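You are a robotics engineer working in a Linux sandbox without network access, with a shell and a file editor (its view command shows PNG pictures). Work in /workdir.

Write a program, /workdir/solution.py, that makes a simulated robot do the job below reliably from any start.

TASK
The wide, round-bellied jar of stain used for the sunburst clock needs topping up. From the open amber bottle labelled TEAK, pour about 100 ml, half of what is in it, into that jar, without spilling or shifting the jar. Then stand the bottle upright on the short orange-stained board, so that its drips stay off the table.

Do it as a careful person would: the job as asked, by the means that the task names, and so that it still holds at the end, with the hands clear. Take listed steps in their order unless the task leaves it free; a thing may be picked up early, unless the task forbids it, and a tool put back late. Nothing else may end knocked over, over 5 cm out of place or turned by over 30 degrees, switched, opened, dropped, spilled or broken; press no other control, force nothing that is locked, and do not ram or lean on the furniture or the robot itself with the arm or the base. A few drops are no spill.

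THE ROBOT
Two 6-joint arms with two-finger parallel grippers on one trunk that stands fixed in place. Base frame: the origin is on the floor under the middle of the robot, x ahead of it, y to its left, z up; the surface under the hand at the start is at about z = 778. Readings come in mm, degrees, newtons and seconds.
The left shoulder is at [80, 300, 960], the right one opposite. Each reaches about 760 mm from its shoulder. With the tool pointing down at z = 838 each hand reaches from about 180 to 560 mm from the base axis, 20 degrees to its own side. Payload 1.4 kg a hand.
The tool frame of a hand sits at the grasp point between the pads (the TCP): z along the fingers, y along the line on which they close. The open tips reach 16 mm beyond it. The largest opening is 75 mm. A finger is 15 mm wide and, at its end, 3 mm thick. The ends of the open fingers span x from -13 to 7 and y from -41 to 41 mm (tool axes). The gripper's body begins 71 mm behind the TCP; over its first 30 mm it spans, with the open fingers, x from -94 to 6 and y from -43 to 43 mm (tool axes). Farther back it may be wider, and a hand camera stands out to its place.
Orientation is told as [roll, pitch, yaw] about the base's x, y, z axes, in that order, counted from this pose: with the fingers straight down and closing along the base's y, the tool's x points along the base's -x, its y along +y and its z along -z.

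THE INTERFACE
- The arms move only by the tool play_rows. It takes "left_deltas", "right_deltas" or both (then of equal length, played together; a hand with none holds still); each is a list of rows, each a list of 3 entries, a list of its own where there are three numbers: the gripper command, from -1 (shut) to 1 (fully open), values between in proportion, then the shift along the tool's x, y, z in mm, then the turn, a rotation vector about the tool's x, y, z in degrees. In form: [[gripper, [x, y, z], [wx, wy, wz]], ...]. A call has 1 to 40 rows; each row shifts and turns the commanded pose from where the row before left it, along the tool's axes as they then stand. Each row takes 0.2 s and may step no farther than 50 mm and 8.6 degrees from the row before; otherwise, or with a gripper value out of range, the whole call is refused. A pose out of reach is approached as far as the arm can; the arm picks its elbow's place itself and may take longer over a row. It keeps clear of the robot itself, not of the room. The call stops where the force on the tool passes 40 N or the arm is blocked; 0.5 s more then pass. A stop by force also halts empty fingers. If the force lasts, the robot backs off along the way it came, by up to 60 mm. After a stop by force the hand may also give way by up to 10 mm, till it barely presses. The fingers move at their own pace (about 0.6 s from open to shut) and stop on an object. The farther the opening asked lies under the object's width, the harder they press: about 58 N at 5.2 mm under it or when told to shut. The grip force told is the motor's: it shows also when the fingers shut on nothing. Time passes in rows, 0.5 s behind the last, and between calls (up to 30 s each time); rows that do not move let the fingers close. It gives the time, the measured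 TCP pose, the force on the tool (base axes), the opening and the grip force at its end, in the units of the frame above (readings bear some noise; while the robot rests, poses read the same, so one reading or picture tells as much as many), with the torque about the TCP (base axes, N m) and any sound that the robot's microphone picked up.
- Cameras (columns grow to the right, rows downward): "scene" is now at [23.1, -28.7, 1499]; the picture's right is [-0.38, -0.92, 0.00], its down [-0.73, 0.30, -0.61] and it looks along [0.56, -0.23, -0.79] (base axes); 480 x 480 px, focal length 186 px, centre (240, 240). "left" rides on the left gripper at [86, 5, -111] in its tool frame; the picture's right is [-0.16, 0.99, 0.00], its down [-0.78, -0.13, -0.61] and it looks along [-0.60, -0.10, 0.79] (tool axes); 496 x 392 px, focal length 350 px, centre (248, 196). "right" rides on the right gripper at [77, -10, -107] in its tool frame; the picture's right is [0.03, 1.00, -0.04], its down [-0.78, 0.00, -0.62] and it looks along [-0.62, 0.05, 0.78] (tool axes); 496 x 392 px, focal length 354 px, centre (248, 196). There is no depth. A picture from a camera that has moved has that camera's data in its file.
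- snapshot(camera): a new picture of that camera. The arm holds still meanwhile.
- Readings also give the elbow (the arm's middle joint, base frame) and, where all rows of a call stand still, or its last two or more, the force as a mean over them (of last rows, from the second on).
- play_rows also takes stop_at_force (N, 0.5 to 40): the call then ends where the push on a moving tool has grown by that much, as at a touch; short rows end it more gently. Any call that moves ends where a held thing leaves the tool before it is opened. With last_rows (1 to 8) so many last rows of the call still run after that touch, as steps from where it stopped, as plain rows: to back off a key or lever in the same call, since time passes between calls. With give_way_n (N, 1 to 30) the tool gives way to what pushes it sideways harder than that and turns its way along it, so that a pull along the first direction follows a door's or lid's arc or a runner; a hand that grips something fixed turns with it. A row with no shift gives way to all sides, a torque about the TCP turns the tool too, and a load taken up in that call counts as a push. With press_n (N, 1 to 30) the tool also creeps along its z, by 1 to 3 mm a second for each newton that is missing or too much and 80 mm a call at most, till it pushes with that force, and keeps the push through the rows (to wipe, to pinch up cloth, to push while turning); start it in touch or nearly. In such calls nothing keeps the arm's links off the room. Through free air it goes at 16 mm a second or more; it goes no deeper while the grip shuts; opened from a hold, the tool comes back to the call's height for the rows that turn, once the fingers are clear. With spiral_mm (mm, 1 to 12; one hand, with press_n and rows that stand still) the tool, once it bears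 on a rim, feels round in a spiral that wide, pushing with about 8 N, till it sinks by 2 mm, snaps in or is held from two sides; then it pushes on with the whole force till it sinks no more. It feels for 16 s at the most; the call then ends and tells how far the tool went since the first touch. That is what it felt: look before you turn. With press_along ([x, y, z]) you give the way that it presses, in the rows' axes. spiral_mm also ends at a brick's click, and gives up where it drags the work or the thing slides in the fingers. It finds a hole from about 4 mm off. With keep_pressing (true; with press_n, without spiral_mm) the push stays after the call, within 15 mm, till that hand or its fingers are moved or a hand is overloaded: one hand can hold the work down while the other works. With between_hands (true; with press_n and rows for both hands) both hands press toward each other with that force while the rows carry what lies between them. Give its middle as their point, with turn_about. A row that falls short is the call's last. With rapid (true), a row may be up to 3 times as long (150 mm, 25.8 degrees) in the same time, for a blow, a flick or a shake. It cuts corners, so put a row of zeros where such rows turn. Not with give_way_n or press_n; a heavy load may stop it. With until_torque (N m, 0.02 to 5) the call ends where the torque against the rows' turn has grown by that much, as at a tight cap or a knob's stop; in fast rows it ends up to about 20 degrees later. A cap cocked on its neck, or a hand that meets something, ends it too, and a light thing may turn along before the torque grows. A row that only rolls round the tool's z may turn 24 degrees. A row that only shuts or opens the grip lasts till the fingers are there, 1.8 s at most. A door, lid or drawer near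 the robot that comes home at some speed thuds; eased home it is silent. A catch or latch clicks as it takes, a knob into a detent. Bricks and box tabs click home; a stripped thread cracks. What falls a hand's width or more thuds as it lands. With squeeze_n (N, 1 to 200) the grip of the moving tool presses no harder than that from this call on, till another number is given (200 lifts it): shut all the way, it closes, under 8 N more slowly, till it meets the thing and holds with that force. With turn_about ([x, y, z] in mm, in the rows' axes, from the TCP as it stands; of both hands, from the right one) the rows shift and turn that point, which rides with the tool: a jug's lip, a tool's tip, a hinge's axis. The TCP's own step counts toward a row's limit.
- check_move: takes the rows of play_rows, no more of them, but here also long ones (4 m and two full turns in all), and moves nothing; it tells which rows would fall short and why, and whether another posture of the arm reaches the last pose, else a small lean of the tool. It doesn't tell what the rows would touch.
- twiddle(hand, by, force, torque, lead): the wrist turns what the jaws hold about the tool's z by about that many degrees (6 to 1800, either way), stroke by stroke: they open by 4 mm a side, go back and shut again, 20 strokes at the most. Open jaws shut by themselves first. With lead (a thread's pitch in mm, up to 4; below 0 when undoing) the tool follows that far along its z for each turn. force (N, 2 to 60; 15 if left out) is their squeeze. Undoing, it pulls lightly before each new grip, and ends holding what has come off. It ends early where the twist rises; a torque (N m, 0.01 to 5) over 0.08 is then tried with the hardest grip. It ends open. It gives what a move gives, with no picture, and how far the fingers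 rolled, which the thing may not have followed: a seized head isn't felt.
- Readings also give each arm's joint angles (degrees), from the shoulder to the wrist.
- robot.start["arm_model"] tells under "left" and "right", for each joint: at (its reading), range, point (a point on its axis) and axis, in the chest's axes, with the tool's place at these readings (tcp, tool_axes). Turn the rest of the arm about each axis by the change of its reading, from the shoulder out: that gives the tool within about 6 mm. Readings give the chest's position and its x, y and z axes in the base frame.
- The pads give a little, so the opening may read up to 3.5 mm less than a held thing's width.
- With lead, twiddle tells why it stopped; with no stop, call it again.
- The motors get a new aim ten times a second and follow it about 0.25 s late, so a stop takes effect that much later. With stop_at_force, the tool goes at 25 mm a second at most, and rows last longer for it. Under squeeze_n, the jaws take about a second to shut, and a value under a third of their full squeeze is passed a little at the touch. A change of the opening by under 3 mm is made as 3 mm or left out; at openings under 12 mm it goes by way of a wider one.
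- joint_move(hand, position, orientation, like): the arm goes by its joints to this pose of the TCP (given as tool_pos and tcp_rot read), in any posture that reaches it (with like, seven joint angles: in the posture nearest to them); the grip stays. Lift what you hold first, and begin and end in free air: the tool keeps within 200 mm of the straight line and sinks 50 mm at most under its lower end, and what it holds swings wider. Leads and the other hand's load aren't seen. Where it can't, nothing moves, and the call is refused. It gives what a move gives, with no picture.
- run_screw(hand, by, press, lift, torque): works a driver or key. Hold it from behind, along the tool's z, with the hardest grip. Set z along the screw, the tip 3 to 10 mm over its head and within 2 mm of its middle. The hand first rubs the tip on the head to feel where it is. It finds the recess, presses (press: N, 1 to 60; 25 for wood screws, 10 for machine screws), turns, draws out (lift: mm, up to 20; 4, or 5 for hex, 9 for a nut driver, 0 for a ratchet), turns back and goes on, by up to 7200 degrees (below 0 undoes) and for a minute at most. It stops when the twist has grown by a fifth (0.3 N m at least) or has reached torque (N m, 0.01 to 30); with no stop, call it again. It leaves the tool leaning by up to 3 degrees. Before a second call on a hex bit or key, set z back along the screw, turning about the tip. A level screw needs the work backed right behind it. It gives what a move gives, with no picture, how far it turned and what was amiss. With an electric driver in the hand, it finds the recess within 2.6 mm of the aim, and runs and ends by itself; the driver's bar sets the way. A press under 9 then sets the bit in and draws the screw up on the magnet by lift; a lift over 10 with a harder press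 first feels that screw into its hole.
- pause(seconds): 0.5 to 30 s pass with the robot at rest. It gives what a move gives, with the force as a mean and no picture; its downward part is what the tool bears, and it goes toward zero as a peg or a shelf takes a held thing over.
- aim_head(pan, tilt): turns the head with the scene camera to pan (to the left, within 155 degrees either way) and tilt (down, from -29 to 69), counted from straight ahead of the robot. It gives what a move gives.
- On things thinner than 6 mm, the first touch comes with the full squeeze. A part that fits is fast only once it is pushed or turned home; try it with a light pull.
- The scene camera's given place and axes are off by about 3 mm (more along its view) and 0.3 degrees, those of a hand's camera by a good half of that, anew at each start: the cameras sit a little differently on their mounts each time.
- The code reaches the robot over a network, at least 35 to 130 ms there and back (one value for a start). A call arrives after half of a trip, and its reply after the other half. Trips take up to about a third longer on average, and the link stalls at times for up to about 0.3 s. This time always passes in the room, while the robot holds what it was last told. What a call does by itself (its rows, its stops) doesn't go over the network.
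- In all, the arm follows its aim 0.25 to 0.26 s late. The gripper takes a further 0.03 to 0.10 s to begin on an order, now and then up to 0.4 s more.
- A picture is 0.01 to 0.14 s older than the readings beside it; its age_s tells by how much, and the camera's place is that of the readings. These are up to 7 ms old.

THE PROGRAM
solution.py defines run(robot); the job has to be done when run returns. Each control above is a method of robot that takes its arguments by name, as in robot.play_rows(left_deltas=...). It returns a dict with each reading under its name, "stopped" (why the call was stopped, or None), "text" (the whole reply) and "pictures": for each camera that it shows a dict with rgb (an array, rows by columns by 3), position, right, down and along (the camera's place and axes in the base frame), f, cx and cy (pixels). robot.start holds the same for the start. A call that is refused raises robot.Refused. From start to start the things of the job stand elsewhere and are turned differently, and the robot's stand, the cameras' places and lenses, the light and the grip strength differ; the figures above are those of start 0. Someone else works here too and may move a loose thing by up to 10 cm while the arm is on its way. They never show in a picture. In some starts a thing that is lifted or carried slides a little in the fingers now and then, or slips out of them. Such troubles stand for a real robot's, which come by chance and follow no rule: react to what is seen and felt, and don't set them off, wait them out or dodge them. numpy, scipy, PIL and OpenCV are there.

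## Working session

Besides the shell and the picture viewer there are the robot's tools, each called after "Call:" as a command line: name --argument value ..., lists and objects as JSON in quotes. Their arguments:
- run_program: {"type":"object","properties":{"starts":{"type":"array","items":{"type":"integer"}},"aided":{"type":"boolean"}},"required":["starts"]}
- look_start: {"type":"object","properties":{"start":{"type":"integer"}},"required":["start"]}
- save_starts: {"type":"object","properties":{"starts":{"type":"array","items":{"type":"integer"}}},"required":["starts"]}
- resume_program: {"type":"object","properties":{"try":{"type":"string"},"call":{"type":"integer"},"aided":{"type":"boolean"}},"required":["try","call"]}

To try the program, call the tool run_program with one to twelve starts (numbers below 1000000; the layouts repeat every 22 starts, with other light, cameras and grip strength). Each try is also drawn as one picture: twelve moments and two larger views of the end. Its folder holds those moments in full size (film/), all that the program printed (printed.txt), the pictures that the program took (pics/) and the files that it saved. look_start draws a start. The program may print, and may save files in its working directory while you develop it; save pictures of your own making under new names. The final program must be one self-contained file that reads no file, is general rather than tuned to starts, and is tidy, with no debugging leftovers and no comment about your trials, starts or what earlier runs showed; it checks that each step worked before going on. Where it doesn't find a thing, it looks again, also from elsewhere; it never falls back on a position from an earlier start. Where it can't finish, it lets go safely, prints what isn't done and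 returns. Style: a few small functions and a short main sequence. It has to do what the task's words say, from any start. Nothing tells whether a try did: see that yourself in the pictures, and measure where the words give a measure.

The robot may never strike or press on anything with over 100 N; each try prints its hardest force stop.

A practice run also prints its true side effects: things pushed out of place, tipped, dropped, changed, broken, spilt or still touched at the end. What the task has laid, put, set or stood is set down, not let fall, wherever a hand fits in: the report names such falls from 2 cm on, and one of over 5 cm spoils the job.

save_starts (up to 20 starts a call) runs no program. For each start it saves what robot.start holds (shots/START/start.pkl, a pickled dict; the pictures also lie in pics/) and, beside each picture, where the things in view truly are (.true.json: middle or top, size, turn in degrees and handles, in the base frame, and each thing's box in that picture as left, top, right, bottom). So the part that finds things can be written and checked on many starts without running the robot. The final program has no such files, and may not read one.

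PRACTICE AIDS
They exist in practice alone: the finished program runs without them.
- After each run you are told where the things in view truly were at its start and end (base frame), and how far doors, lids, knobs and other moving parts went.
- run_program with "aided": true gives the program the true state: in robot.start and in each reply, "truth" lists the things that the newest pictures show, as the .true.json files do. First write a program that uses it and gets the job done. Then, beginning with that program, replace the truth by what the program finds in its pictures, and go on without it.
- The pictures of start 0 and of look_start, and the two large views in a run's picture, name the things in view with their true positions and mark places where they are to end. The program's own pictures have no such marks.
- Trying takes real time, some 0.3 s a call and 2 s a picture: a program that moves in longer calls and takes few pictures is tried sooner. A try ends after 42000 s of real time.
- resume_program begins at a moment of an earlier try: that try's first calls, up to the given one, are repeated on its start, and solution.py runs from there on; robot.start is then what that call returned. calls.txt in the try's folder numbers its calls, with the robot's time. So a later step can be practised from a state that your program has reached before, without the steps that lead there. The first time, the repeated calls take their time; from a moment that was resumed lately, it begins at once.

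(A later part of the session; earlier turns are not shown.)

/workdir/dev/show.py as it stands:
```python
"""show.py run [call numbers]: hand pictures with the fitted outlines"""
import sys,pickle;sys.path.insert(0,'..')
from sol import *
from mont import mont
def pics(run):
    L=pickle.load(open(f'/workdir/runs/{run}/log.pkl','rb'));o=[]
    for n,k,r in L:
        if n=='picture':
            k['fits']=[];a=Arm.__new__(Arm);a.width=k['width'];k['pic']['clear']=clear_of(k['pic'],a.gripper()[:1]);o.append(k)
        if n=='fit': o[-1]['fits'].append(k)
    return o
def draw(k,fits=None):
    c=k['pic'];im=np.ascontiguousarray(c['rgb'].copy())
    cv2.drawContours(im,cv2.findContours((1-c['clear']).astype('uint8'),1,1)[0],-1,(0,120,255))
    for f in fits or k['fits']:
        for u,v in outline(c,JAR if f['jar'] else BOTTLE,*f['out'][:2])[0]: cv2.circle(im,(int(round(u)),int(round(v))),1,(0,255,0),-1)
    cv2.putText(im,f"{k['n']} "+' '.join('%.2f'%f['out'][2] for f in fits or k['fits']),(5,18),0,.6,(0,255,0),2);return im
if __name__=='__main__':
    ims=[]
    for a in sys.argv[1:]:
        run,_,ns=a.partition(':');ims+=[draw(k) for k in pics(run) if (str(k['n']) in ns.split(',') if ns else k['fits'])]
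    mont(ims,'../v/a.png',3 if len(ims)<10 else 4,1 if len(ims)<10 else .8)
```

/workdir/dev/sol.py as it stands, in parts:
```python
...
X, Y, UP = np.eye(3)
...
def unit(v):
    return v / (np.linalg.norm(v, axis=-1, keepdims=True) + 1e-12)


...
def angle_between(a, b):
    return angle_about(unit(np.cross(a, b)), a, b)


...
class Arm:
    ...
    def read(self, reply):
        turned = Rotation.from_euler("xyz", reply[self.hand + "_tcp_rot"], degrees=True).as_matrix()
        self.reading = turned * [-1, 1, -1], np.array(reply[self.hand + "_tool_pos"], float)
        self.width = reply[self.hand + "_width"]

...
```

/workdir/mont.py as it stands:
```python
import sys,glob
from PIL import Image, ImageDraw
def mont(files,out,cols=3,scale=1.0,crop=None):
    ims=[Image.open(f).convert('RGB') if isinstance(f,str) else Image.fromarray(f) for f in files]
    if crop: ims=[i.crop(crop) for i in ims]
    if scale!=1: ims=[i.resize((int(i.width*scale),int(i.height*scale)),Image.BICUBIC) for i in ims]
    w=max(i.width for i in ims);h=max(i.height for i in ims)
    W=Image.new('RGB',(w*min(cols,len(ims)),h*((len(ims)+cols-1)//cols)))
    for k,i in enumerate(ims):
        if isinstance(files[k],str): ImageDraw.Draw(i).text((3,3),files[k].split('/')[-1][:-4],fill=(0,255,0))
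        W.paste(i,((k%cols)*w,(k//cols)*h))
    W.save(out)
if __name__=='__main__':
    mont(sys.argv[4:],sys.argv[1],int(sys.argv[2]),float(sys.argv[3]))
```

View /workdir/v/a.png

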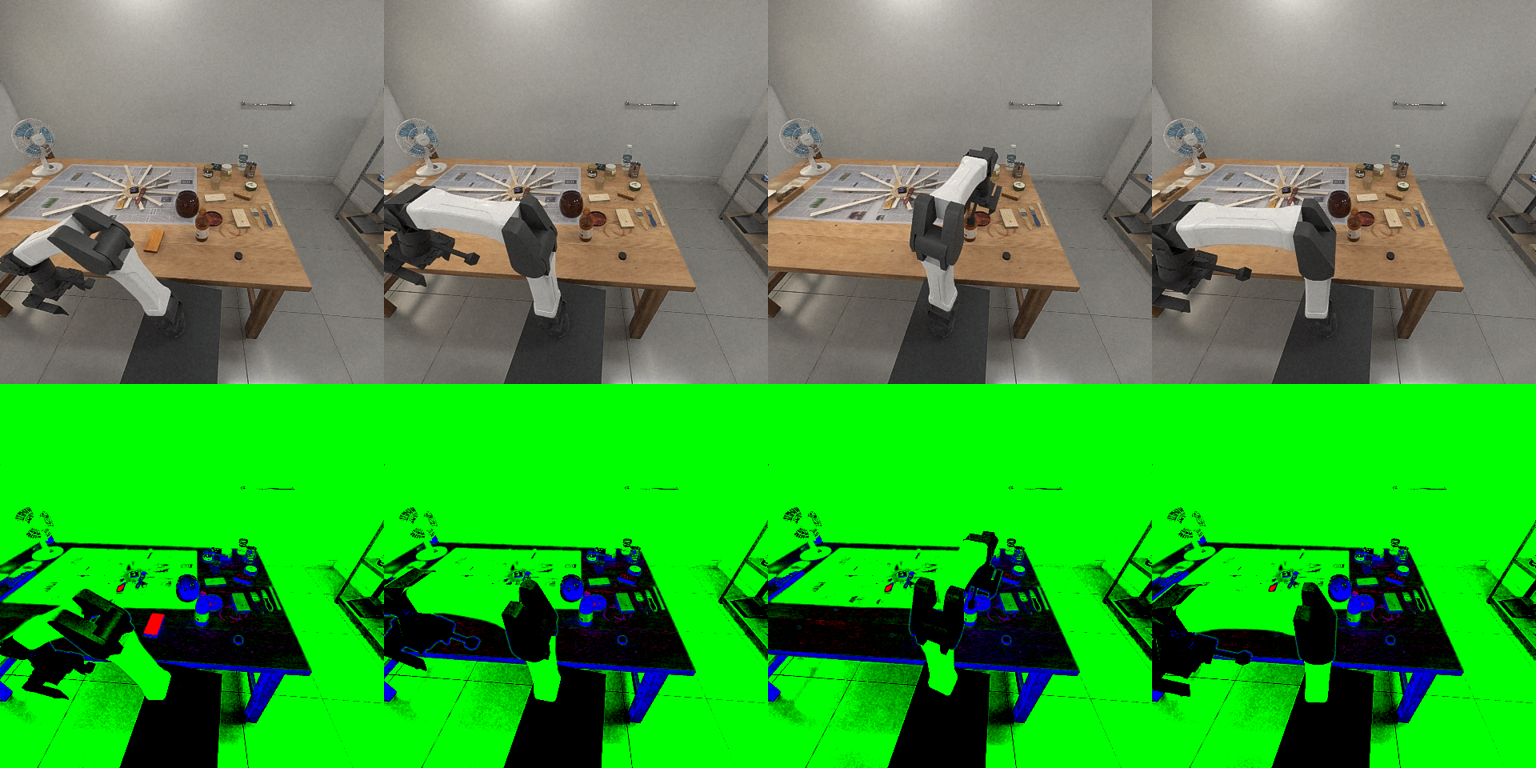

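```bash
cd /workdir/dev && cat > rep.py <<'E'
from show import *
import glob,re
np.set_printoptions(precision=0,suppress=True,linewidth=220)
for d in sorted(sum([glob.glob('/workdir/runs/'+a+'*') for a in sys.argv[1:]],[])):
    run=d.split('/')[-1];P=pics(run);txt=open(d+'/notes.txt').read();o=[]
    for k in P:
        if k['held'] is None or not k['truth']: continue
        ax=k['pose'][0]@k['held'][1];T=k['truth'];t=angle_between(ax,UP)
        if t>84:
            b=T['teak stain bottle'];e=np.array(b['centre'])+94*ax-np.array(T['round stain jar']['centre'])-61*UP;dd=unit(ax*[1,1,0])
            o.append([e@dd,e@np.cross(UP,dd),b['centre'][2]+47*np.cos(np.radians(b['tilt']))-T['round stain jar']['centre'][2]-61,t-b['tilt'],b['tilt']])
    print(run,P[-1]['hand'] if P else '',*(('lip',np.mean(o,0)[:3],'tilt err %.1f max %d'%(np.mean(o,0)[3],np.max(o,0)[4])) if o else ()),'min share',min(re.findall(r'share (\S+)',txt)),'min margin',min(map(int,re.findall(r' m(-?\d+)',txt))))
    print('   ',' '.join('%.0f'%float(a) for a,b in re.findall(r'gauge (\S+) tilt (\S+)',txt)))
E
python3 rep.py 014; tail -32 ../runs/014_start1/notes.txt | cut -c1-140; grep -h spot ../runs/014_start[0134589]/notes.txt | cut -c1-100 | grep -v '^#[345] '
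```

```text
014_start0 left lip [-10.  -1.  74.] tilt err -0.1 max 94 min share 0.77 min margin 14
    215 216 208 212 208 208 208 207 205 193 191 182 171 164 151 140 132 120 110 104
014_start1 left lip [-23.   0.  85.] tilt err 0.4 max 94 min share 0.73 min margin 13
    274 203 199 199 199 201 200 200 197 194 189 181 172 165 150 136 129 117 108 98 87
014_start3 left lip [-19.   4.  78.] tilt err 1.3 max 94 min share 0.62 min margin 12
    189 197 193 190 190 188 188 187 191 186 187 180 176 166 162 152 142 133 122 110 99 90
014_start4 left lip [-12. -21.  75.] tilt err 1.2 max 94 min share 0.58 min margin 10
    189 201 203 202 203 203 201 202 201 199 199 195 191 186 178 167 156 147 139 127 120 106 99
014_start5 left lip [-20.   1.  79.] tilt err 0.4 max 94 min share 0.60 min margin 15
    196 200 202 198 197 198 198 196 197 193 185 177 169 160 152 142 130 120 111 102 92
014_start6 right min share 0.62 min margin 8
    
014_start8 right lip [-18.   5.  75.] tilt err -0.1 max 94 min share 0.54 min margin 5
    208 209 206 204 202 200 202 200 196 193 186 179 172 159 151 140 129 116 107 104
014_start9 right min share 0.44 min margin 14
    
  gauge 98.0 tilt 94.5 dt 0.08
#71 t84 l 2 at [716.9  56.1 982.9] lag [  0.4   1.3 -19. ] w 60.7 m25 true [726.0, 44.0, 987.0] 90
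  fit bottle mid [ 0.7  2.5 -3.4] axis [  0.4 -19.8] share 0.79 dt 0.01
  gauge 87.2 tilt 89.9 dt 0.08
#74 t89 l 11 at [715.3  53.5 968.1] lag [ -0.2   1.2 -17.4] w 60.7 m30 true [724.0, 42.0, 974.0] 69
#75 t93 l 18 at [ 573.7  126.3 1047.6] lag [  1.   -2.5 -15.4] w 60.7 m45 true [580.0, 112.0, 1051.0] 61
#76 t98 l 23 at [ 570.1  128.2 1048.4] lag [ -2.5  -0.6 -15.1] w 60.7 m51 true [578.0, 118.0, 1057.0] 0
#77  spot board [353.8 121.9 778. ] score 0.93 true [351.0, 119.0, 784.0] 0
  side left [ 15.1 -72. ]
#78 t104 l 26 at [ 349.6  129.7 1055.6] lag [ 1.3  1.4 -7.4] w 60.7 m30 true [354.0, 121.0, 1063.0] 2
#79  spot board [353.7 121.3 778. ] score 0.91 true [351.0, 119.0, 784.0] 0
#80 t107 l 10 at [343.5 125.1 967.5] lag [ 0.3  2.9 -2.2] w 60.7 m30 true [351.0, 118.0, 975.0] 1
  fit bottle mid [ 0.7  2.5 -3.4] axis [  0.5 -19.8] share 0.79 dt 0.01
#82 t110 l 8 at [343.1 122.6 927.9] lag [-1.   1.8 -1.7] w 60.7 m26 true [351.0, 116.0, 935.0] 1
  fit bottle mid [ 0.8  2.6 -3.4] axis [  0.5 -19.8] share 0.79 dt 0.01
#84 t112 l 9 at [344.8 123.1 903.6] lag [-0.4  1.2 -2.3] w 60.7 m23 true [353.0, 116.0, 911.0] 1
  fit bottle mid [ 0.7  2.5 -3.4] axis [  0.5 -19.8] share 0.80 dt 0.01
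#86 t113 l 1 at [343.6 123.3 900.2] lag [-1.6  1.4 -2.2] w 60.7 m23 true [352.0, 116.0, 908.0] 1
#87 t114 l 1 at [343.8 123.4 896.7] lag [-1.3  1.5 -2.2] w 60.7 m22 true [353.0, 116.0, 904.0] 1
#88 t115 l 1 at [344.1 123.7 893. ] lag [-0.9  1.8 -2.4] w 60.7 m22 true [353.0, 116.0, 900.0] 1
#89 t116 l 1 at [344.  122.8 889.8] lag [-1.   0.9 -2. ] w 60.7 m21 true [353.0, 116.0, 897.0] 1
#90 t117 l 1 at [343.8 123.7 886.4] lag [-1.2  1.8 -2. ] w 60.7 m21 true [352.0, 116.0, 894.0] 1
#91 t118 l 1 at [344.  123.7 882.9] lag [-0.9  1.7 -1.9] w 60.7 m21 true [353.0, 116.0, 890.0] 1
#92 t118 l 1 at [344.3 123.7 879.8] lag [-0.6  1.7 -1.5] w 60.7 m20 true [353.0, 116.0, 887.0] 1
#93 t119 l 1 at [345.7 123.1 878.8] lag [0.7 1.1 1.1] w 60.7 m20 true [355.0, 115.0, 887.0] 1
#94 t120 l 1 at [347.6 121.8 878.9] lag [ 2.5 -0.1  4.8] w 60.7 m20 true [357.0, 114.0, 887.0] 2
  MOVED teak stain bottle [357.0, 114.0, 887.0] -> [359. 112. 886.] call 95
#95 t122 l 3 at [347.8 122.  879.3] lag [2.7 0.1 5.2] w 74.7 m20 
#96 t124 l 8 at [316.7 191.9 897.7] lag [-1.6 -0.4 -4.1] w 74.7 m18 
#97 t127 l 9 at [ 319.3  193.6 1046.7] lag [ 1.1  1.2 -5.4] w 74.7 m18 
#98 t133 l 28 at [ 273.8  510.7 1052.2] lag [ 2.6 -0.3 -1. ] w 74.7 m18 
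#99  spot bottle [368.1 120.  778. ] score 0.52 true [359.0, 113.0, 886.0] 0
#30  spot jar None  true [645.0, 4.0, 840.0] 0
#75  spot board [368.1  49.3 778. ] score 0.85 true [368.0, 43.0, 786.0] 0
#77  spot board [367.5  48.1 778. ] score 0.84 true [368.0, 43.0, 786.0] 0
#97  spot bottle [376.3  45.7 778. ] score 0.47 true [368.0, 41.0, 888.0] 0
#30  spot jar [646.9 -36.2 778. ] score 0.97 true [644.0, -40.0, 837.0] 0
#77  spot board [353.8 121.9 778. ] score 0.93 true [351.0, 119.0, 784.0] 0
#79  spot board [353.7 121.3 778. ] score 0.91 true [351.0, 119.0, 784.0] 0
#99  spot bottle [368.1 120.  778. ] score 0.52 true [359.0, 113.0, 886.0] 0
#9  spot bottle None  true [239.0, 627.0, 881.0] 0
#13  spot bottle None  true [239.0, 627.0, 881.0] 0
#17  spot bottle None  true [239.0, 627.0, 881.0] 0
#21  spot bottle [235.6 632.5 778. ] score 0.42 true [239.0, 627.0, 881.0] 0
#47  spot jar None  true [95.0, 910.0, 848.0] 0
#96  spot board [-11.9 608.8 778. ] score 0.96 true [-8.0, 599.0, 795.0] 0
#98  spot board None  true [-8.0, 599.0, 795.0] 0
#115  spot bottle [-11.3 615.6 778. ] score 0.74 true [-9.0, 596.0, 897.0] 0
#30  spot jar [660.7  18.7 778. ] score 0.90 true [655.0, 24.0, 837.0] 0
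#81  spot board [382.5  -6.9 778. ] score 0.93 true [379.0, -1.0, 784.0] 0
#83  spot board [381.9  -6.9 778. ] score 0.90 true [379.0, -1.0, 784.0] 0
#102  spot bottle [396.3 -12.5 778. ] score 0.53 true [383.0, -7.0, 886.0] 0
#8  spot board [189.4 624.4 778. ] score 0.77 true [220.0, 649.0, 794.0] 0
#9  spot bottle [498.8 517.5 778. ] score 0.34 true [500.0, 513.0, 880.0] 0
#34  spot jar [498.1 772.5 778. ] score 0.99 true [498.0, 761.0, 847.0] 0
#81  spot board None  true [220.0, 649.0, 794.0] 0
#85  spot board [224.3 656.9 778. ] score 0.74 true [220.0, 649.0, 794.0] 0
#87  spot board None  true [220.0, 649.0, 794.0] 0
#105  spot bottle None  true [229.0, 657.0, 896.0] 0
#28  spot jar None  true [662.0, 60.0, 839.0] 0
#73  spot board [402.5  80.  778. ] score 0.88 true [399.0, 84.0, 786.0] 0
#75  spot board [401.9  80.  778. ] score 0.87 true [399.0, 84.0, 786.0] 0
#93  spot bottle [410.7  89.3 778. ] score 0.48 true [400.0, 90.0, 888.0] 0
```

```bash
cd /workdir/dev && ls && cat build.sh && cat p1_geometry.py p2_arm.py
```

```text
base0.py
build.sh
crops.py
data.py
e1.py
e2.py
e3.py
e4.py
e5.py
feas.py
jar.py
kin.py
lib4.py
liq0.py
p1_geometry.py
p2_arm.py
p3_scene.py
p4_hand.py
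p5_pour.py
p6_steps.py
rep.py
shape.py
show.py
sol.py
t1.py
t2.py
t3.py
t4.py
t5.py
t6.py
t7.py
t8.py
t_ik.py
t_plan.py
t_scene.py
vis0.py
vis1.py
wrap.py
#!/bin/bash
cd /workdir/dev; cat p1_geometry.py p2_arm.py p3_scene.py p4_hand.py p5_pour.py p6_steps.py > sol.py
cat sol.py "$@" > ../solution.py; python3 -m py_compile ../solution.py; rm -rf ../__pycache__
"""Pours about 100 ml of teak stain into the round jar and stands the bottle on the stained board.

Lengths are in mm, angles in degrees. A pose is (rotation matrix, position); a round thing is
given by (foot, axis).
"""
import cv2
import numpy as np
from scipy.ndimage import gaussian_filter1d
from scipy.spatial.transform import Rotation

POUR_ML = 100.0
X, Y, UP = np.eye(3)
SIDE = {"left": 1, "right": -1}
TABLE = 778.0                       # nominal: the hand's camera and touch give the working heights
BOARD = np.array([130.0, 65.0, 16.0])
# Round things: their profile, the heights at which their flanks show, and the rings that show on
# them as (height, radius, from angle, to angle), the angles counted from the camera's side.
BOTTLE = {"name": "bottle", "z": [0, 8, 110, 114, 121, 128, 136, 166, 188],
          "r": [29, 33.2, 33.2, 32.7, 32.5, 31.4, 28.1, 14.5, 14.5],
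          "flanks": np.r_[10:110:4, 112:163:2.5, 178:187:4],
          "rings": [(34.4, 33.2, -60, 60), (91.1, 33.2, -60, 60), (110.6, 33.2, -60, 60)]}
JAR = {"name": "jar", "z": [0, 5, 15, 30, 45, 60, 75, 90, 100, 107, 112, 122.5],
       "r": [45, 55, 61.5, 66.5, 68.5, 69, 67.5, 64.5, 60.3, 56, 53.3, 53.3],
       "flanks": np.r_[7:100:2.5], "rings": [(122.5, 53.3, 100, 180), (122.5, 53.3, 180, 260), (5, 55, -40, 40)]}
GRIP_HEIGHT, GRIP_PITCH, GRIP_DEPTH = 94.0, 20.0, 4.0
CLEAR_HEIGHT = 270.0                # of the hand over the table, clear of all that stands there
APPROACH = [(110, 176, 70.0), (95, 40), (55, 0), (28, 0), (0, 0)]     # behind and above the grip; pitch
READY_ROLL = 68.0                   # the wrist's roll at which the stain is still far from the lip
WRIST = np.array([-44.0, 0, -166.3])    # on the axis of the wrist's roll, in the tool's frame
DROOP = np.array([0, 1.0, 0, 2.0, 0, 0])     # the usual offset of each joint from its reading
OFFSET_SPREAD = np.array([0.8, 0.8, 0.8, 1.5, 1.5, 2.5])


class Trouble(Exception):
    """A step did not work."""


# ---------------------------------------------------------------- geometry

def unit(v):
    return v / (np.linalg.norm(v, axis=-1, keepdims=True) + 1e-12)


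def dot(a, b):
    return (a * b).sum(-1)


def turn(axis, angle):
    return Rotation.from_rotvec(axis * np.radians(angle)[..., None]).as_matrix()


def turn_vector(rotation):
    return Rotation.from_matrix(rotation).as_rotvec(degrees=True)


def heading(azimuth):
    a = np.radians(azimuth)
    return np.stack([np.cos(a), np.sin(a), 0 * a], -1)


def angle_about(axis, a, b):
    """The angle from a to b, both square to the axis."""
    return np.degrees(np.arctan2(dot(np.cross(a, b), axis), dot(a, b)))


def angle_between(a, b):
    return angle_about(unit(np.cross(a, b)), a, b)


def align(a, b):
    """The shortest rotation that takes direction a to direction b."""
    return turn(unit(np.cross(a, b)), angle_between(a, b))


def facing(azimuth, pitch, roll=0.0):
    """The tool's rotation when it points along an azimuth, pitched down and rolled."""
    return turn(UP, azimuth) @ turn(Y, 90.0 + pitch) @ turn(UP, roll)


def ramp(x, zero, one):
    return np.clip((x - zero) / (one - zero), 0, 1)


def grid(*axes):
    return np.stack(np.meshgrid(*axes, indexing="ij"), -1).reshape(-1, len(axes)).astype(float)


def rings(radii, angles, heights):
    r, a, z = grid(radii, angles, heights).T
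    return r[:, None] * heading(a) + z[:, None] * UP


def surface(shape, foot, axis):
    points = np.vstack([rings([r + 1], np.r_[0:360:20], [z]) for r, z in zip(shape["r"], shape["z"])])
    return foot + points @ align(UP, axis).T


def project(picture, points):
    d = points - picture["position"]
    scale = picture["f"] / np.maximum(d @ picture["along"], 5.0)
    return np.stack([picture["cx"] + scale * (d @ picture["right"]),
                     picture["cy"] + scale * (d @ picture["down"])], -1) - 0.5


def sample(image, pixels):
    flat = pixels.reshape(-1, pixels.shape[-2], 2).astype(np.float32)
    values = cv2.remap(image, flat[..., 0], flat[..., 1], cv2.INTER_LINEAR)
    return values.reshape(pixels.shape[:-1] + image.shape[2:])


def clear_of(picture, bodies):
    """1 where none of the convex bodies, each given by points, shows in the picture, else 0."""
    clear = np.ones(picture["rgb"].shape[:2], np.float32)
    for points in bodies:
        cv2.fillConvexPoly(clear, cv2.convexHull(project(picture, points).round().astype(np.int32)), 0)
    return clear


# ---------------------------------------------------------------- the arms

def arm_base(hand):
    return np.array([60.0, 300 * SIDE[hand], 960])


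def posture(hand, rotation, position):
    """The places and axes of an arm's six joints at a tool pose, and the least angle left to a limit."""
    wrist, tool = position + rotation @ WRIST, rotation[..., 2]
    base = arm_base(hand) + 0 * wrist
    out = unit((wrist - base) * [1, 1, 0])
    across = np.cross(UP, out)
    link = unit(tool - dot(tool, across)[..., None] * across)
    yaw_axis = np.cross(across, link)
    shoulder, cuff = base + 20 * out, wrist - 74 * link
    span = np.linalg.norm(cuff - shoulder, axis=-1, keepdims=True)
    cosine = np.clip((span ** 2 + 264 ** 2 - 252.2 ** 2) / (2 * 264 * span), -1, 1)
    line = (cuff - shoulder) / span
    elbow = shoulder + 264 * (cosine * line + np.sqrt(1 - cosine ** 2) * np.cross(line, across))
    angles = np.stack([angle_about(UP, X, out), angle_about(across, UP, elbow - shoulder),
                       angle_about(across, elbow - shoulder, cuff - elbow) + 13.8,
                       angle_about(across, cuff - elbow, link) - 13.8, angle_about(yaw_axis, link, tool),
                       angle_about(tool, yaw_axis, rotation[..., 0])], -1)
    margin = np.minimum(angles - [-148, -88, 30, -88, -88, -118], [148, 118, 175, 88, 88, 118] - angles)
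    return (np.stack([base, shoulder, elbow, cuff, wrist, wrist], -2),
            np.stack([UP + 0 * out, across, across, across, yaw_axis, tool], -2), margin.min(-1))


class Arm:
    """One arm. Its poses are the readings corrected by what is known of the joints' offsets."""

    def __init__(self, robot, hand):
        self.robot, self.hand = robot, hand
        self.grip, self.offsets = 1.0, DROOP
        self.held = None            # the bottle in the tool's frame
        self.read(robot.start)
        self.aim = self.reading
        (rotation, position), camera = self.reading, robot.start["pictures"][hand]
        self.camera = dict(camera, position=(camera["position"] - position) @ rotation,
                           **{key: camera[key] @ rotation for key in ("right", "down", "along")})

    def read(self, reply):
        turned = Rotation.from_euler("xyz", reply[self.hand + "_tcp_rot"], degrees=True).as_matrix()
        self.reading = turned * [-1, 1, -1], np.array(reply[self.hand + "_tool_pos"], float)
        self.width = reply[self.hand + "_width"]

    def leverage(self, pose, point):
        """How a degree at each joint turns the tool, and how it shifts a point that rides with it."""
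        joints, axes, _ = posture(self.hand, *pose)
        return axes, np.radians(np.cross(axes, point - joints))

    def error(self, reading):
        spin, shift = self.leverage(reading, reading[1])
        return turn(self.offsets @ spin, 1.0), self.offsets @ shift

    @property
    def pose(self):
        spin, shift = self.error(self.reading)
        return spin @ self.reading[0], shift + self.reading[1]

    def to_room(self, foot, axis):
        rotation, position = self.pose
        return position + rotation @ foot, rotation @ axis

    def to_tool(self, foot, axis):
        rotation, position = self.pose
        return (foot - position) @ rotation, axis @ rotation

    def calibrate(self, seen, place):
        """Estimates the joints' offsets from the hand's view of a thing that stands upright at a place."""
        foot, axis = self.to_room(*seen)
        spin, shift = self.leverage(self.reading, foot)
        model = np.vstack([spin.T[:2] / 0.4, shift.T / 7, np.diag(1 / OFFSET_SPREAD)])
        misfit = np.r_[turn_vector(align(axis, UP))[:2] / 0.4, (place - foot) / 7, (DROOP - self.offsets) / OFFSET_SPREAD]
        self.offsets = self.offsets + np.linalg.lstsq(model, misfit, rcond=None)[0]

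    def play(self, aims):
        for first in range(0, len(aims), 40):
            rows = []
            for aim in aims[first:first + 40]:
                (rotation, position), self.aim = self.aim, aim
                rows.append([self.grip, ((aim[1] - position) @ rotation).tolist(),
                             turn_vector(rotation.T @ aim[0]).tolist()])
            reply = self.robot.play_rows(**{self.hand + "_deltas": rows})
            self.read(reply)
            if reply["stopped"] or "out of reach" in reply["text"]:
                self.aim = self.reading
                raise Trouble(f"the {self.hand} arm stopped: {reply['stopped'] or 'out of reach'}")

    def go(self, rotation, position, pace=20.0):
        """Swings round the arm's base to a pose, at most `pace` mm a row, allowing for the joints' lag."""
        wanted = rotation, position
        for _ in range(3):
            spin, shift = self.error(wanted)
            wanted = spin.T @ rotation, position - shift
        end = self.aim[0] @ self.reading[0].T @ wanted[0], self.aim[1] - self.reading[1] + wanted[1]
        base, start = arm_base(self.hand), self.aim
        a, b = ((p + r @ WRIST - base) * [1, 1, 0] for r, p in (start, end))
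        swing = angle_about(UP, a, b)
        rest = turn_vector(turn(UP, -swing) @ end[0] @ start[0].T)
        way = max(np.linalg.norm(end[1] - start[1]), np.linalg.norm(b - a), 4 * (abs(swing) + np.linalg.norm(rest)))
        aims = []
        for s in np.sin(np.linspace(0, np.pi / 2, 2 + int(1.6 * way / pace))[1:]) ** 2:
            r = turn(UP, s * swing) @ turn(rest, s) @ start[0]
            p = base + turn(UP, s * swing) @ ((1 - s) * a + s * turn(UP, -swing) @ b) - r @ WRIST
            aims.append((r, np.r_[p[:2], (1 - s) * start[1][2] + s * end[1][2]]))
        self.play(aims)

    def settle(self, rotation, position, pace=20.0, within=3.0):
        """Goes to a pose and makes up for what friction leaves undone."""
        for _ in range(3):
            self.go(rotation, position, pace)
            if np.linalg.norm(self.pose[1] - position) < within:
                break

    def shift(self, step, pace=20.0):
        self.go(self.pose[0], self.pose[1] + step, pace)

    def roll(self, angle, pace=2.0):
        """Turns the last joint alone, at most `pace` degrees a row."""
        rotation, position = self.aim
        rolled = rotation @ turn(UP, np.linspace(0, angle, 2 + int(abs(angle) / pace))[1:])
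        self.play([(r, position + (rotation - r) @ WRIST) for r in rolled])

    def set_grip(self, grip):
        self.grip = grip
        self.play([self.aim] * 3)

    def gripper(self):
        """The gripper's body and fingers as convex bodies in the tool's frame."""
        half = self.width / 2 + 2
        finger = np.vstack([grid([-13, 7], [half, half + 4], [16]), grid([-94, 7], [half, half + 24], [-66])])
        return [grid([-94, 7], [-55, 55], [-100, -63]), finger, finger * [1, -1, 1]]

    def bodies(self):
        """The whole arm and what it holds as convex bodies in the room."""
        rotation, position = self.pose
        chain = np.vstack([posture(self.hand, rotation, position)[0][:5], position + rotation @ [-44, 0, -110]])
        ball = np.vstack([rings([42], np.arange(0, 360, 45), [-20, 20]), [45 * UP, -45 * UP]])
        carried = self.gripper() + [np.vstack([ball / 2 + self.camera["position"], ball / 2 + [0, 0, -110]])]
        carried += [surface(BOTTLE, *self.held)] if self.held else []
        return ([np.vstack([a + ball, b + ball]) for a, b in zip(chain, chain[1:])]
                + [position + points @ rotation.T for points in carried])

    def picture(self):
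        """A new picture of the hand's camera, placed in the tool's frame."""
        picture = dict(self.camera, rgb=self.robot.snapshot(camera=self.hand)["pictures"][self.hand]["rgb"])
        return dict(picture, clear=clear_of(picture, self.gripper()[:1]))
```

```bash
cd /workdir/dev && cat p3_scene.py p4_hand.py
```

```text
# ---------------------------------------------------------------- the scene camera

def colour_maps(picture):
    """How well each pixel fits the things' colours, judged against the grey room and the table."""
    rgb = picture["rgb"].astype(np.float32) + 1
    lit = rgb[rgb.sum(-1) > np.percentile(rgb.sum(-1), 35)]
    cast = np.median(lit / lit.mean(1, keepdims=True), 0)
    rgb, lit = rgb / cast, lit / cast
    wood = np.median(lit[lit[:, 0] / lit[:, 2] >= min(1.35, np.percentile(lit[:, 0] / lit[:, 2], 98))], 0)
    light = rgb[..., 0] / wood[0]
    warmth = np.log(rgb[..., 0] / rgb[..., 2]) / np.log(max(wood[0] / wood[2], 1.3))
    return {"white": ramp(warmth, 1.0, 0.3) * ramp(light, 0.4, 0.6),
            "amber": ramp(warmth, 0.6, 1.4) * ramp(light, 0.95, 0.6),
            "orange": ramp(warmth, 1.1, 1.6) * ramp(light, 0.7, 0.95),
            "maroon": ramp(warmth, 0.15, 0.45) * ramp(light, 0.6, 0.42)}


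def board_probes(yaw):
    def frame(grow):
        x, y = BOARD[:2] / 2 + grow
        return np.vstack([grid(np.linspace(-55, 55, 7), [-y, y], [BOARD[2]]), grid([-x, x], [-22, -8, 8, 22], [BOARD[2]])])
    spin = turn(UP, yaw).T
    return [("orange", 1, np.vstack([frame(-4), frame(-18)]) @ spin), ("orange", 0, frame(5) @ spin)]


# Each thing is a list of looks; a look is a list of (colour, wanted or not, points). The points are
# counted from the thing's foot, with x toward the camera.
LOOKS = {
    "bottle": [[("amber", 1, np.vstack([rings([33], np.r_[-75:76:15], [102]), rings([10, 25], np.r_[0:360:45], [122]),
                                        rings([5], [-90, 90], [165, 180])])),
                ("white", 1, np.vstack([rings([33], np.r_[-60:61:15], [43, 55]), rings([33], [-60, 0, 60], [70, 83])])),
                ("amber", 0, rings([41], [-100, -80, 80, 100], [60, 90, 120])),
                ("white", 0, np.vstack([rings([34], np.r_[-45:46:15], [15]), rings([41], [-80, 80], [40, 60, 80])]))]],
    "jar": [[("maroon", 1, np.vstack([rings([30, 62], np.arange(0, 360, 30), [60]), rings([47], np.arange(0, 360, 30), [8, 118])])),
             ("maroon", 0, np.vstack([rings([76], [-105, -90, -75, 75, 90, 105], [60]), rings([61], np.arange(140, 221, 20), [126]),
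                                      rings([73], np.arange(-50, 51, 20), [15])]))]],
    "board": [board_probes(yaw) for yaw in np.arange(0.0, 180, 7.5)],
}
LEAST_MATCH = {"bottle": 0.27, "jar": 0.7, "board": 0.55}


def match(picture, look, feet):
    """How well a look fits at each of the feet, from 0 to 1; hidden parts count little."""
    toward = unit((picture["position"] - feet) * [1, 1, 0])
    axes = np.stack([toward, np.cross(UP, toward), 0 * toward + UP], 1)
    score = 1.0
    for colour, wanted, points in look:
        pixels = project(picture, feet[:, None] + points @ axes)
        seen = sample(picture["clear"], pixels)
        agree = 1 - abs(sample(picture["maps"][colour], pixels) - wanted)
        score = score * (agree * seen).sum(1) / np.maximum(seen.sum(1), 0.4 * len(points))
    return score


def spot(picture, name, jar=None):
    """Where a thing's foot is in a scene picture, or None if it is not seen."""
    feet = grid(np.r_[-400:900:10], np.r_[-1150:1150:10], [TABLE])
    feet = feet[np.hypot(feet[:, 0] - 60, abs(feet[:, 1]) - 300) < 850]
    if jar is not None:
        feet = feet[np.linalg.norm(feet - jar, axis=1) > 145]
    feet = feet[np.argsort(-match(picture, LOOKS[name][0][:1], feet))[:1200]]
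    for step in (2.5, 0.6, 0.0):
        scores = np.max([match(picture, look, feet) for look in LOOKS[name]], 0)
        feet = feet[scores.argmax()] + step * grid(range(-4, 5), range(-4, 5), [0])
    return feet[0] if scores.max() > LEAST_MATCH[name] else None


# ---------------------------------------------------------------- the hand's camera

def outline(picture, shape, foot, axis):
    """Pixels on the edges that a round thing shows, and the edges' normals there."""
    eye = picture["position"] - foot
    near = unit(eye - (eye @ axis) * axis)
    z = np.tile(shape["flanks"], 2)
    r, below, above = (np.interp(z + step, shape["z"], shape["r"]) for step in (0, -2, 2))
    slope = (above - below) / 4
    grazing = np.arccos(np.clip((r - slope * (z - eye @ axis)) / (eye @ near), -1, 1))
    marks = np.vstack([grid([height], [radius], np.radians(np.linspace(*ends, 20))) for height, radius, *ends in shape["rings"]])
    angle = np.r_[grazing * np.repeat([1, -1], len(z) // 2), marks[:, 2]][:, None]
    radial = np.cos(angle) * near + np.sin(angle) * np.cross(axis, near)
    points = foot + np.r_[z, marks[:, 0]][:, None] * axis + np.r_[r, marks[:, 1]][:, None] * radial
    tangents = np.vstack([axis + slope[:, None] * radial[:len(z)], np.cross(axis, radial[len(z):])])
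    pixels = project(picture, points)
    return pixels, unit(project(picture, points + 0.01 * tangents) - pixels)[:, ::-1] * [1, -1]


def edge_directions(picture):
    """Each pixel's edge direction as a double angle; all distinct edges count alike."""
    image = cv2.GaussianBlur(np.sqrt(picture["rgb"].astype(np.float32)), (0, 0), 1.5)
    gx, gy = cv2.Sobel(image, -1, 1, 0), cv2.Sobel(image, -1, 0, 1)
    xx, xy, yy = dot(gx, gx), dot(gx, gy), dot(gy, gy)
    return np.dstack([xx - yy, 2 * xy]) * (picture["clear"] / (xx + yy + 2))[..., None]


def search(picture, shape, guesses, reach):
    """Of the guesses, each shifted across the view by up to reach, the one whose outline meets most edges."""
    edges, found = edge_directions(picture), []
    for foot, axis in guesses:
        per_pixel = (foot + 80 * axis - picture["position"]) @ picture["along"] / picture["f"]
        steps = np.arange(-reach / per_pixel, reach / per_pixel, 2.0)
        shifts = grid(steps, steps)
        pixels, normals = outline(picture, shape, foot, axis)
        nx, ny = normals.T
        votes = np.tensordot(sample(edges, shifts[:, None] + pixels), np.c_[nx * nx - ny * ny, 2 * nx * ny])
        shift = per_pixel * shifts[votes.argmax()] @ [picture["right"], picture["down"]]
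        found.append((votes.max(), foot + shift, axis))
    return max(found, key=lambda item: item[0])[1:]


def refine(picture, shape, foot, axis, leeway):
    """Fits the outline to the edges near it; gives foot, axis and the share of it that lies on an edge.

    The leeway tells how readily the fit may shift along, and lean about, each of the three axes.
    """
    image = np.sqrt(picture["rgb"].astype(np.float32))

    def placed(change):
        leaning = turn(change[3:], 1.0) @ axis
        return foot + change[:3] + GRIP_HEIGHT * (axis - leaning), leaning

    change, stiffness = np.zeros(6), np.diag(1 / np.square(leeway))
    for span in (6, 4, 3, 2, 2):
        pixels, normals = outline(picture, shape, *placed(change))
        across = np.arange(-span, span + 0.01, 0.1)
        ahead, behind = (sample(image, pixels[:, None] + normals[:, None] * (across[:, None] + s)) for s in (0.7, -0.7))
        contrast = gaussian_filter1d(np.linalg.norm(ahead - behind, axis=-1), 3, axis=1)
        gaps = across[contrast.argmax(1)]
        shown = sample(picture["clear"], np.array([pixels + s * normals for s in (span + 2, -span - 2)])).min(0) > 0.9
        used = shown & (contrast.max(1) > 0.3)
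        slopes = np.array([dot(outline(picture, shape, *placed(change + nudge))[0] - pixels, normals) * 100
                           for nudge in np.eye(6) / 100])
        step = np.zeros(6)
        for _ in range(6):
            weighted = slopes * used / (1 + (4 * (gaps - step @ slopes) / span) ** 2)
            step = np.linalg.solve(weighted @ slopes.T + stiffness, weighted @ gaps - stiffness @ change)
        change = change + step
    return (*placed(change), np.sum(used & (abs(gaps - step @ slopes) < 0.8)) / max(shown.sum(), 40))


def locate(picture, shape, guesses, reach, leeway):
    """A round thing's foot and axis in a hand's picture."""
    foot, axis, share = refine(picture, shape, *search(picture, shape, guesses, reach), leeway)
    if share < 0.5:
        raise Trouble(f"the hand's camera does not show the {shape['name']} where it should be")
    return foot, axis


def sight(arm, picture, shape, foot, reach, lean):
    """A thing that stands within reach of a foot in the room, as the hand's camera sees it."""
    foot, axis = arm.to_tool(foot, UP)
    ray = unit(foot + 80 * axis - picture["position"])
    guesses = [(foot + depth * ray, axis) for depth in np.linspace(-reach, reach, 13)]
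    return locate(picture, shape, guesses, reach, [20, 20, 20, lean, lean, lean])


def squeezed(picture, width):
    """The picture with its camera so distorted that the bottle, which gives in the grip, is round again."""
    scale = np.array([1, min(1, (width + 2.3) / 66.4), 1])
    return dict(picture, position=picture["position"] / scale,
                **{key: picture[key] * scale for key in ("right", "down", "along")})


def check_hold(arm):
    """Measures how the bottle sits in the fingers, in which it may slide and swing; gives the picture."""
    if arm.width < 52:
        raise Trouble("the bottle has slipped from the fingers")
    picture, (foot, axis) = arm.picture(), arm.held
    guesses = [(pivot @ (foot - slide * axis), pivot @ axis)
               for pivot in turn(Y, np.r_[-12:13:4]) for slide in range(-6, 31, 3)]
    arm.held = locate(squeezed(picture, arm.width), BOTTLE, guesses, 3, [3, 1, 3, 0.5, 3, 0.5])
    return picture
```

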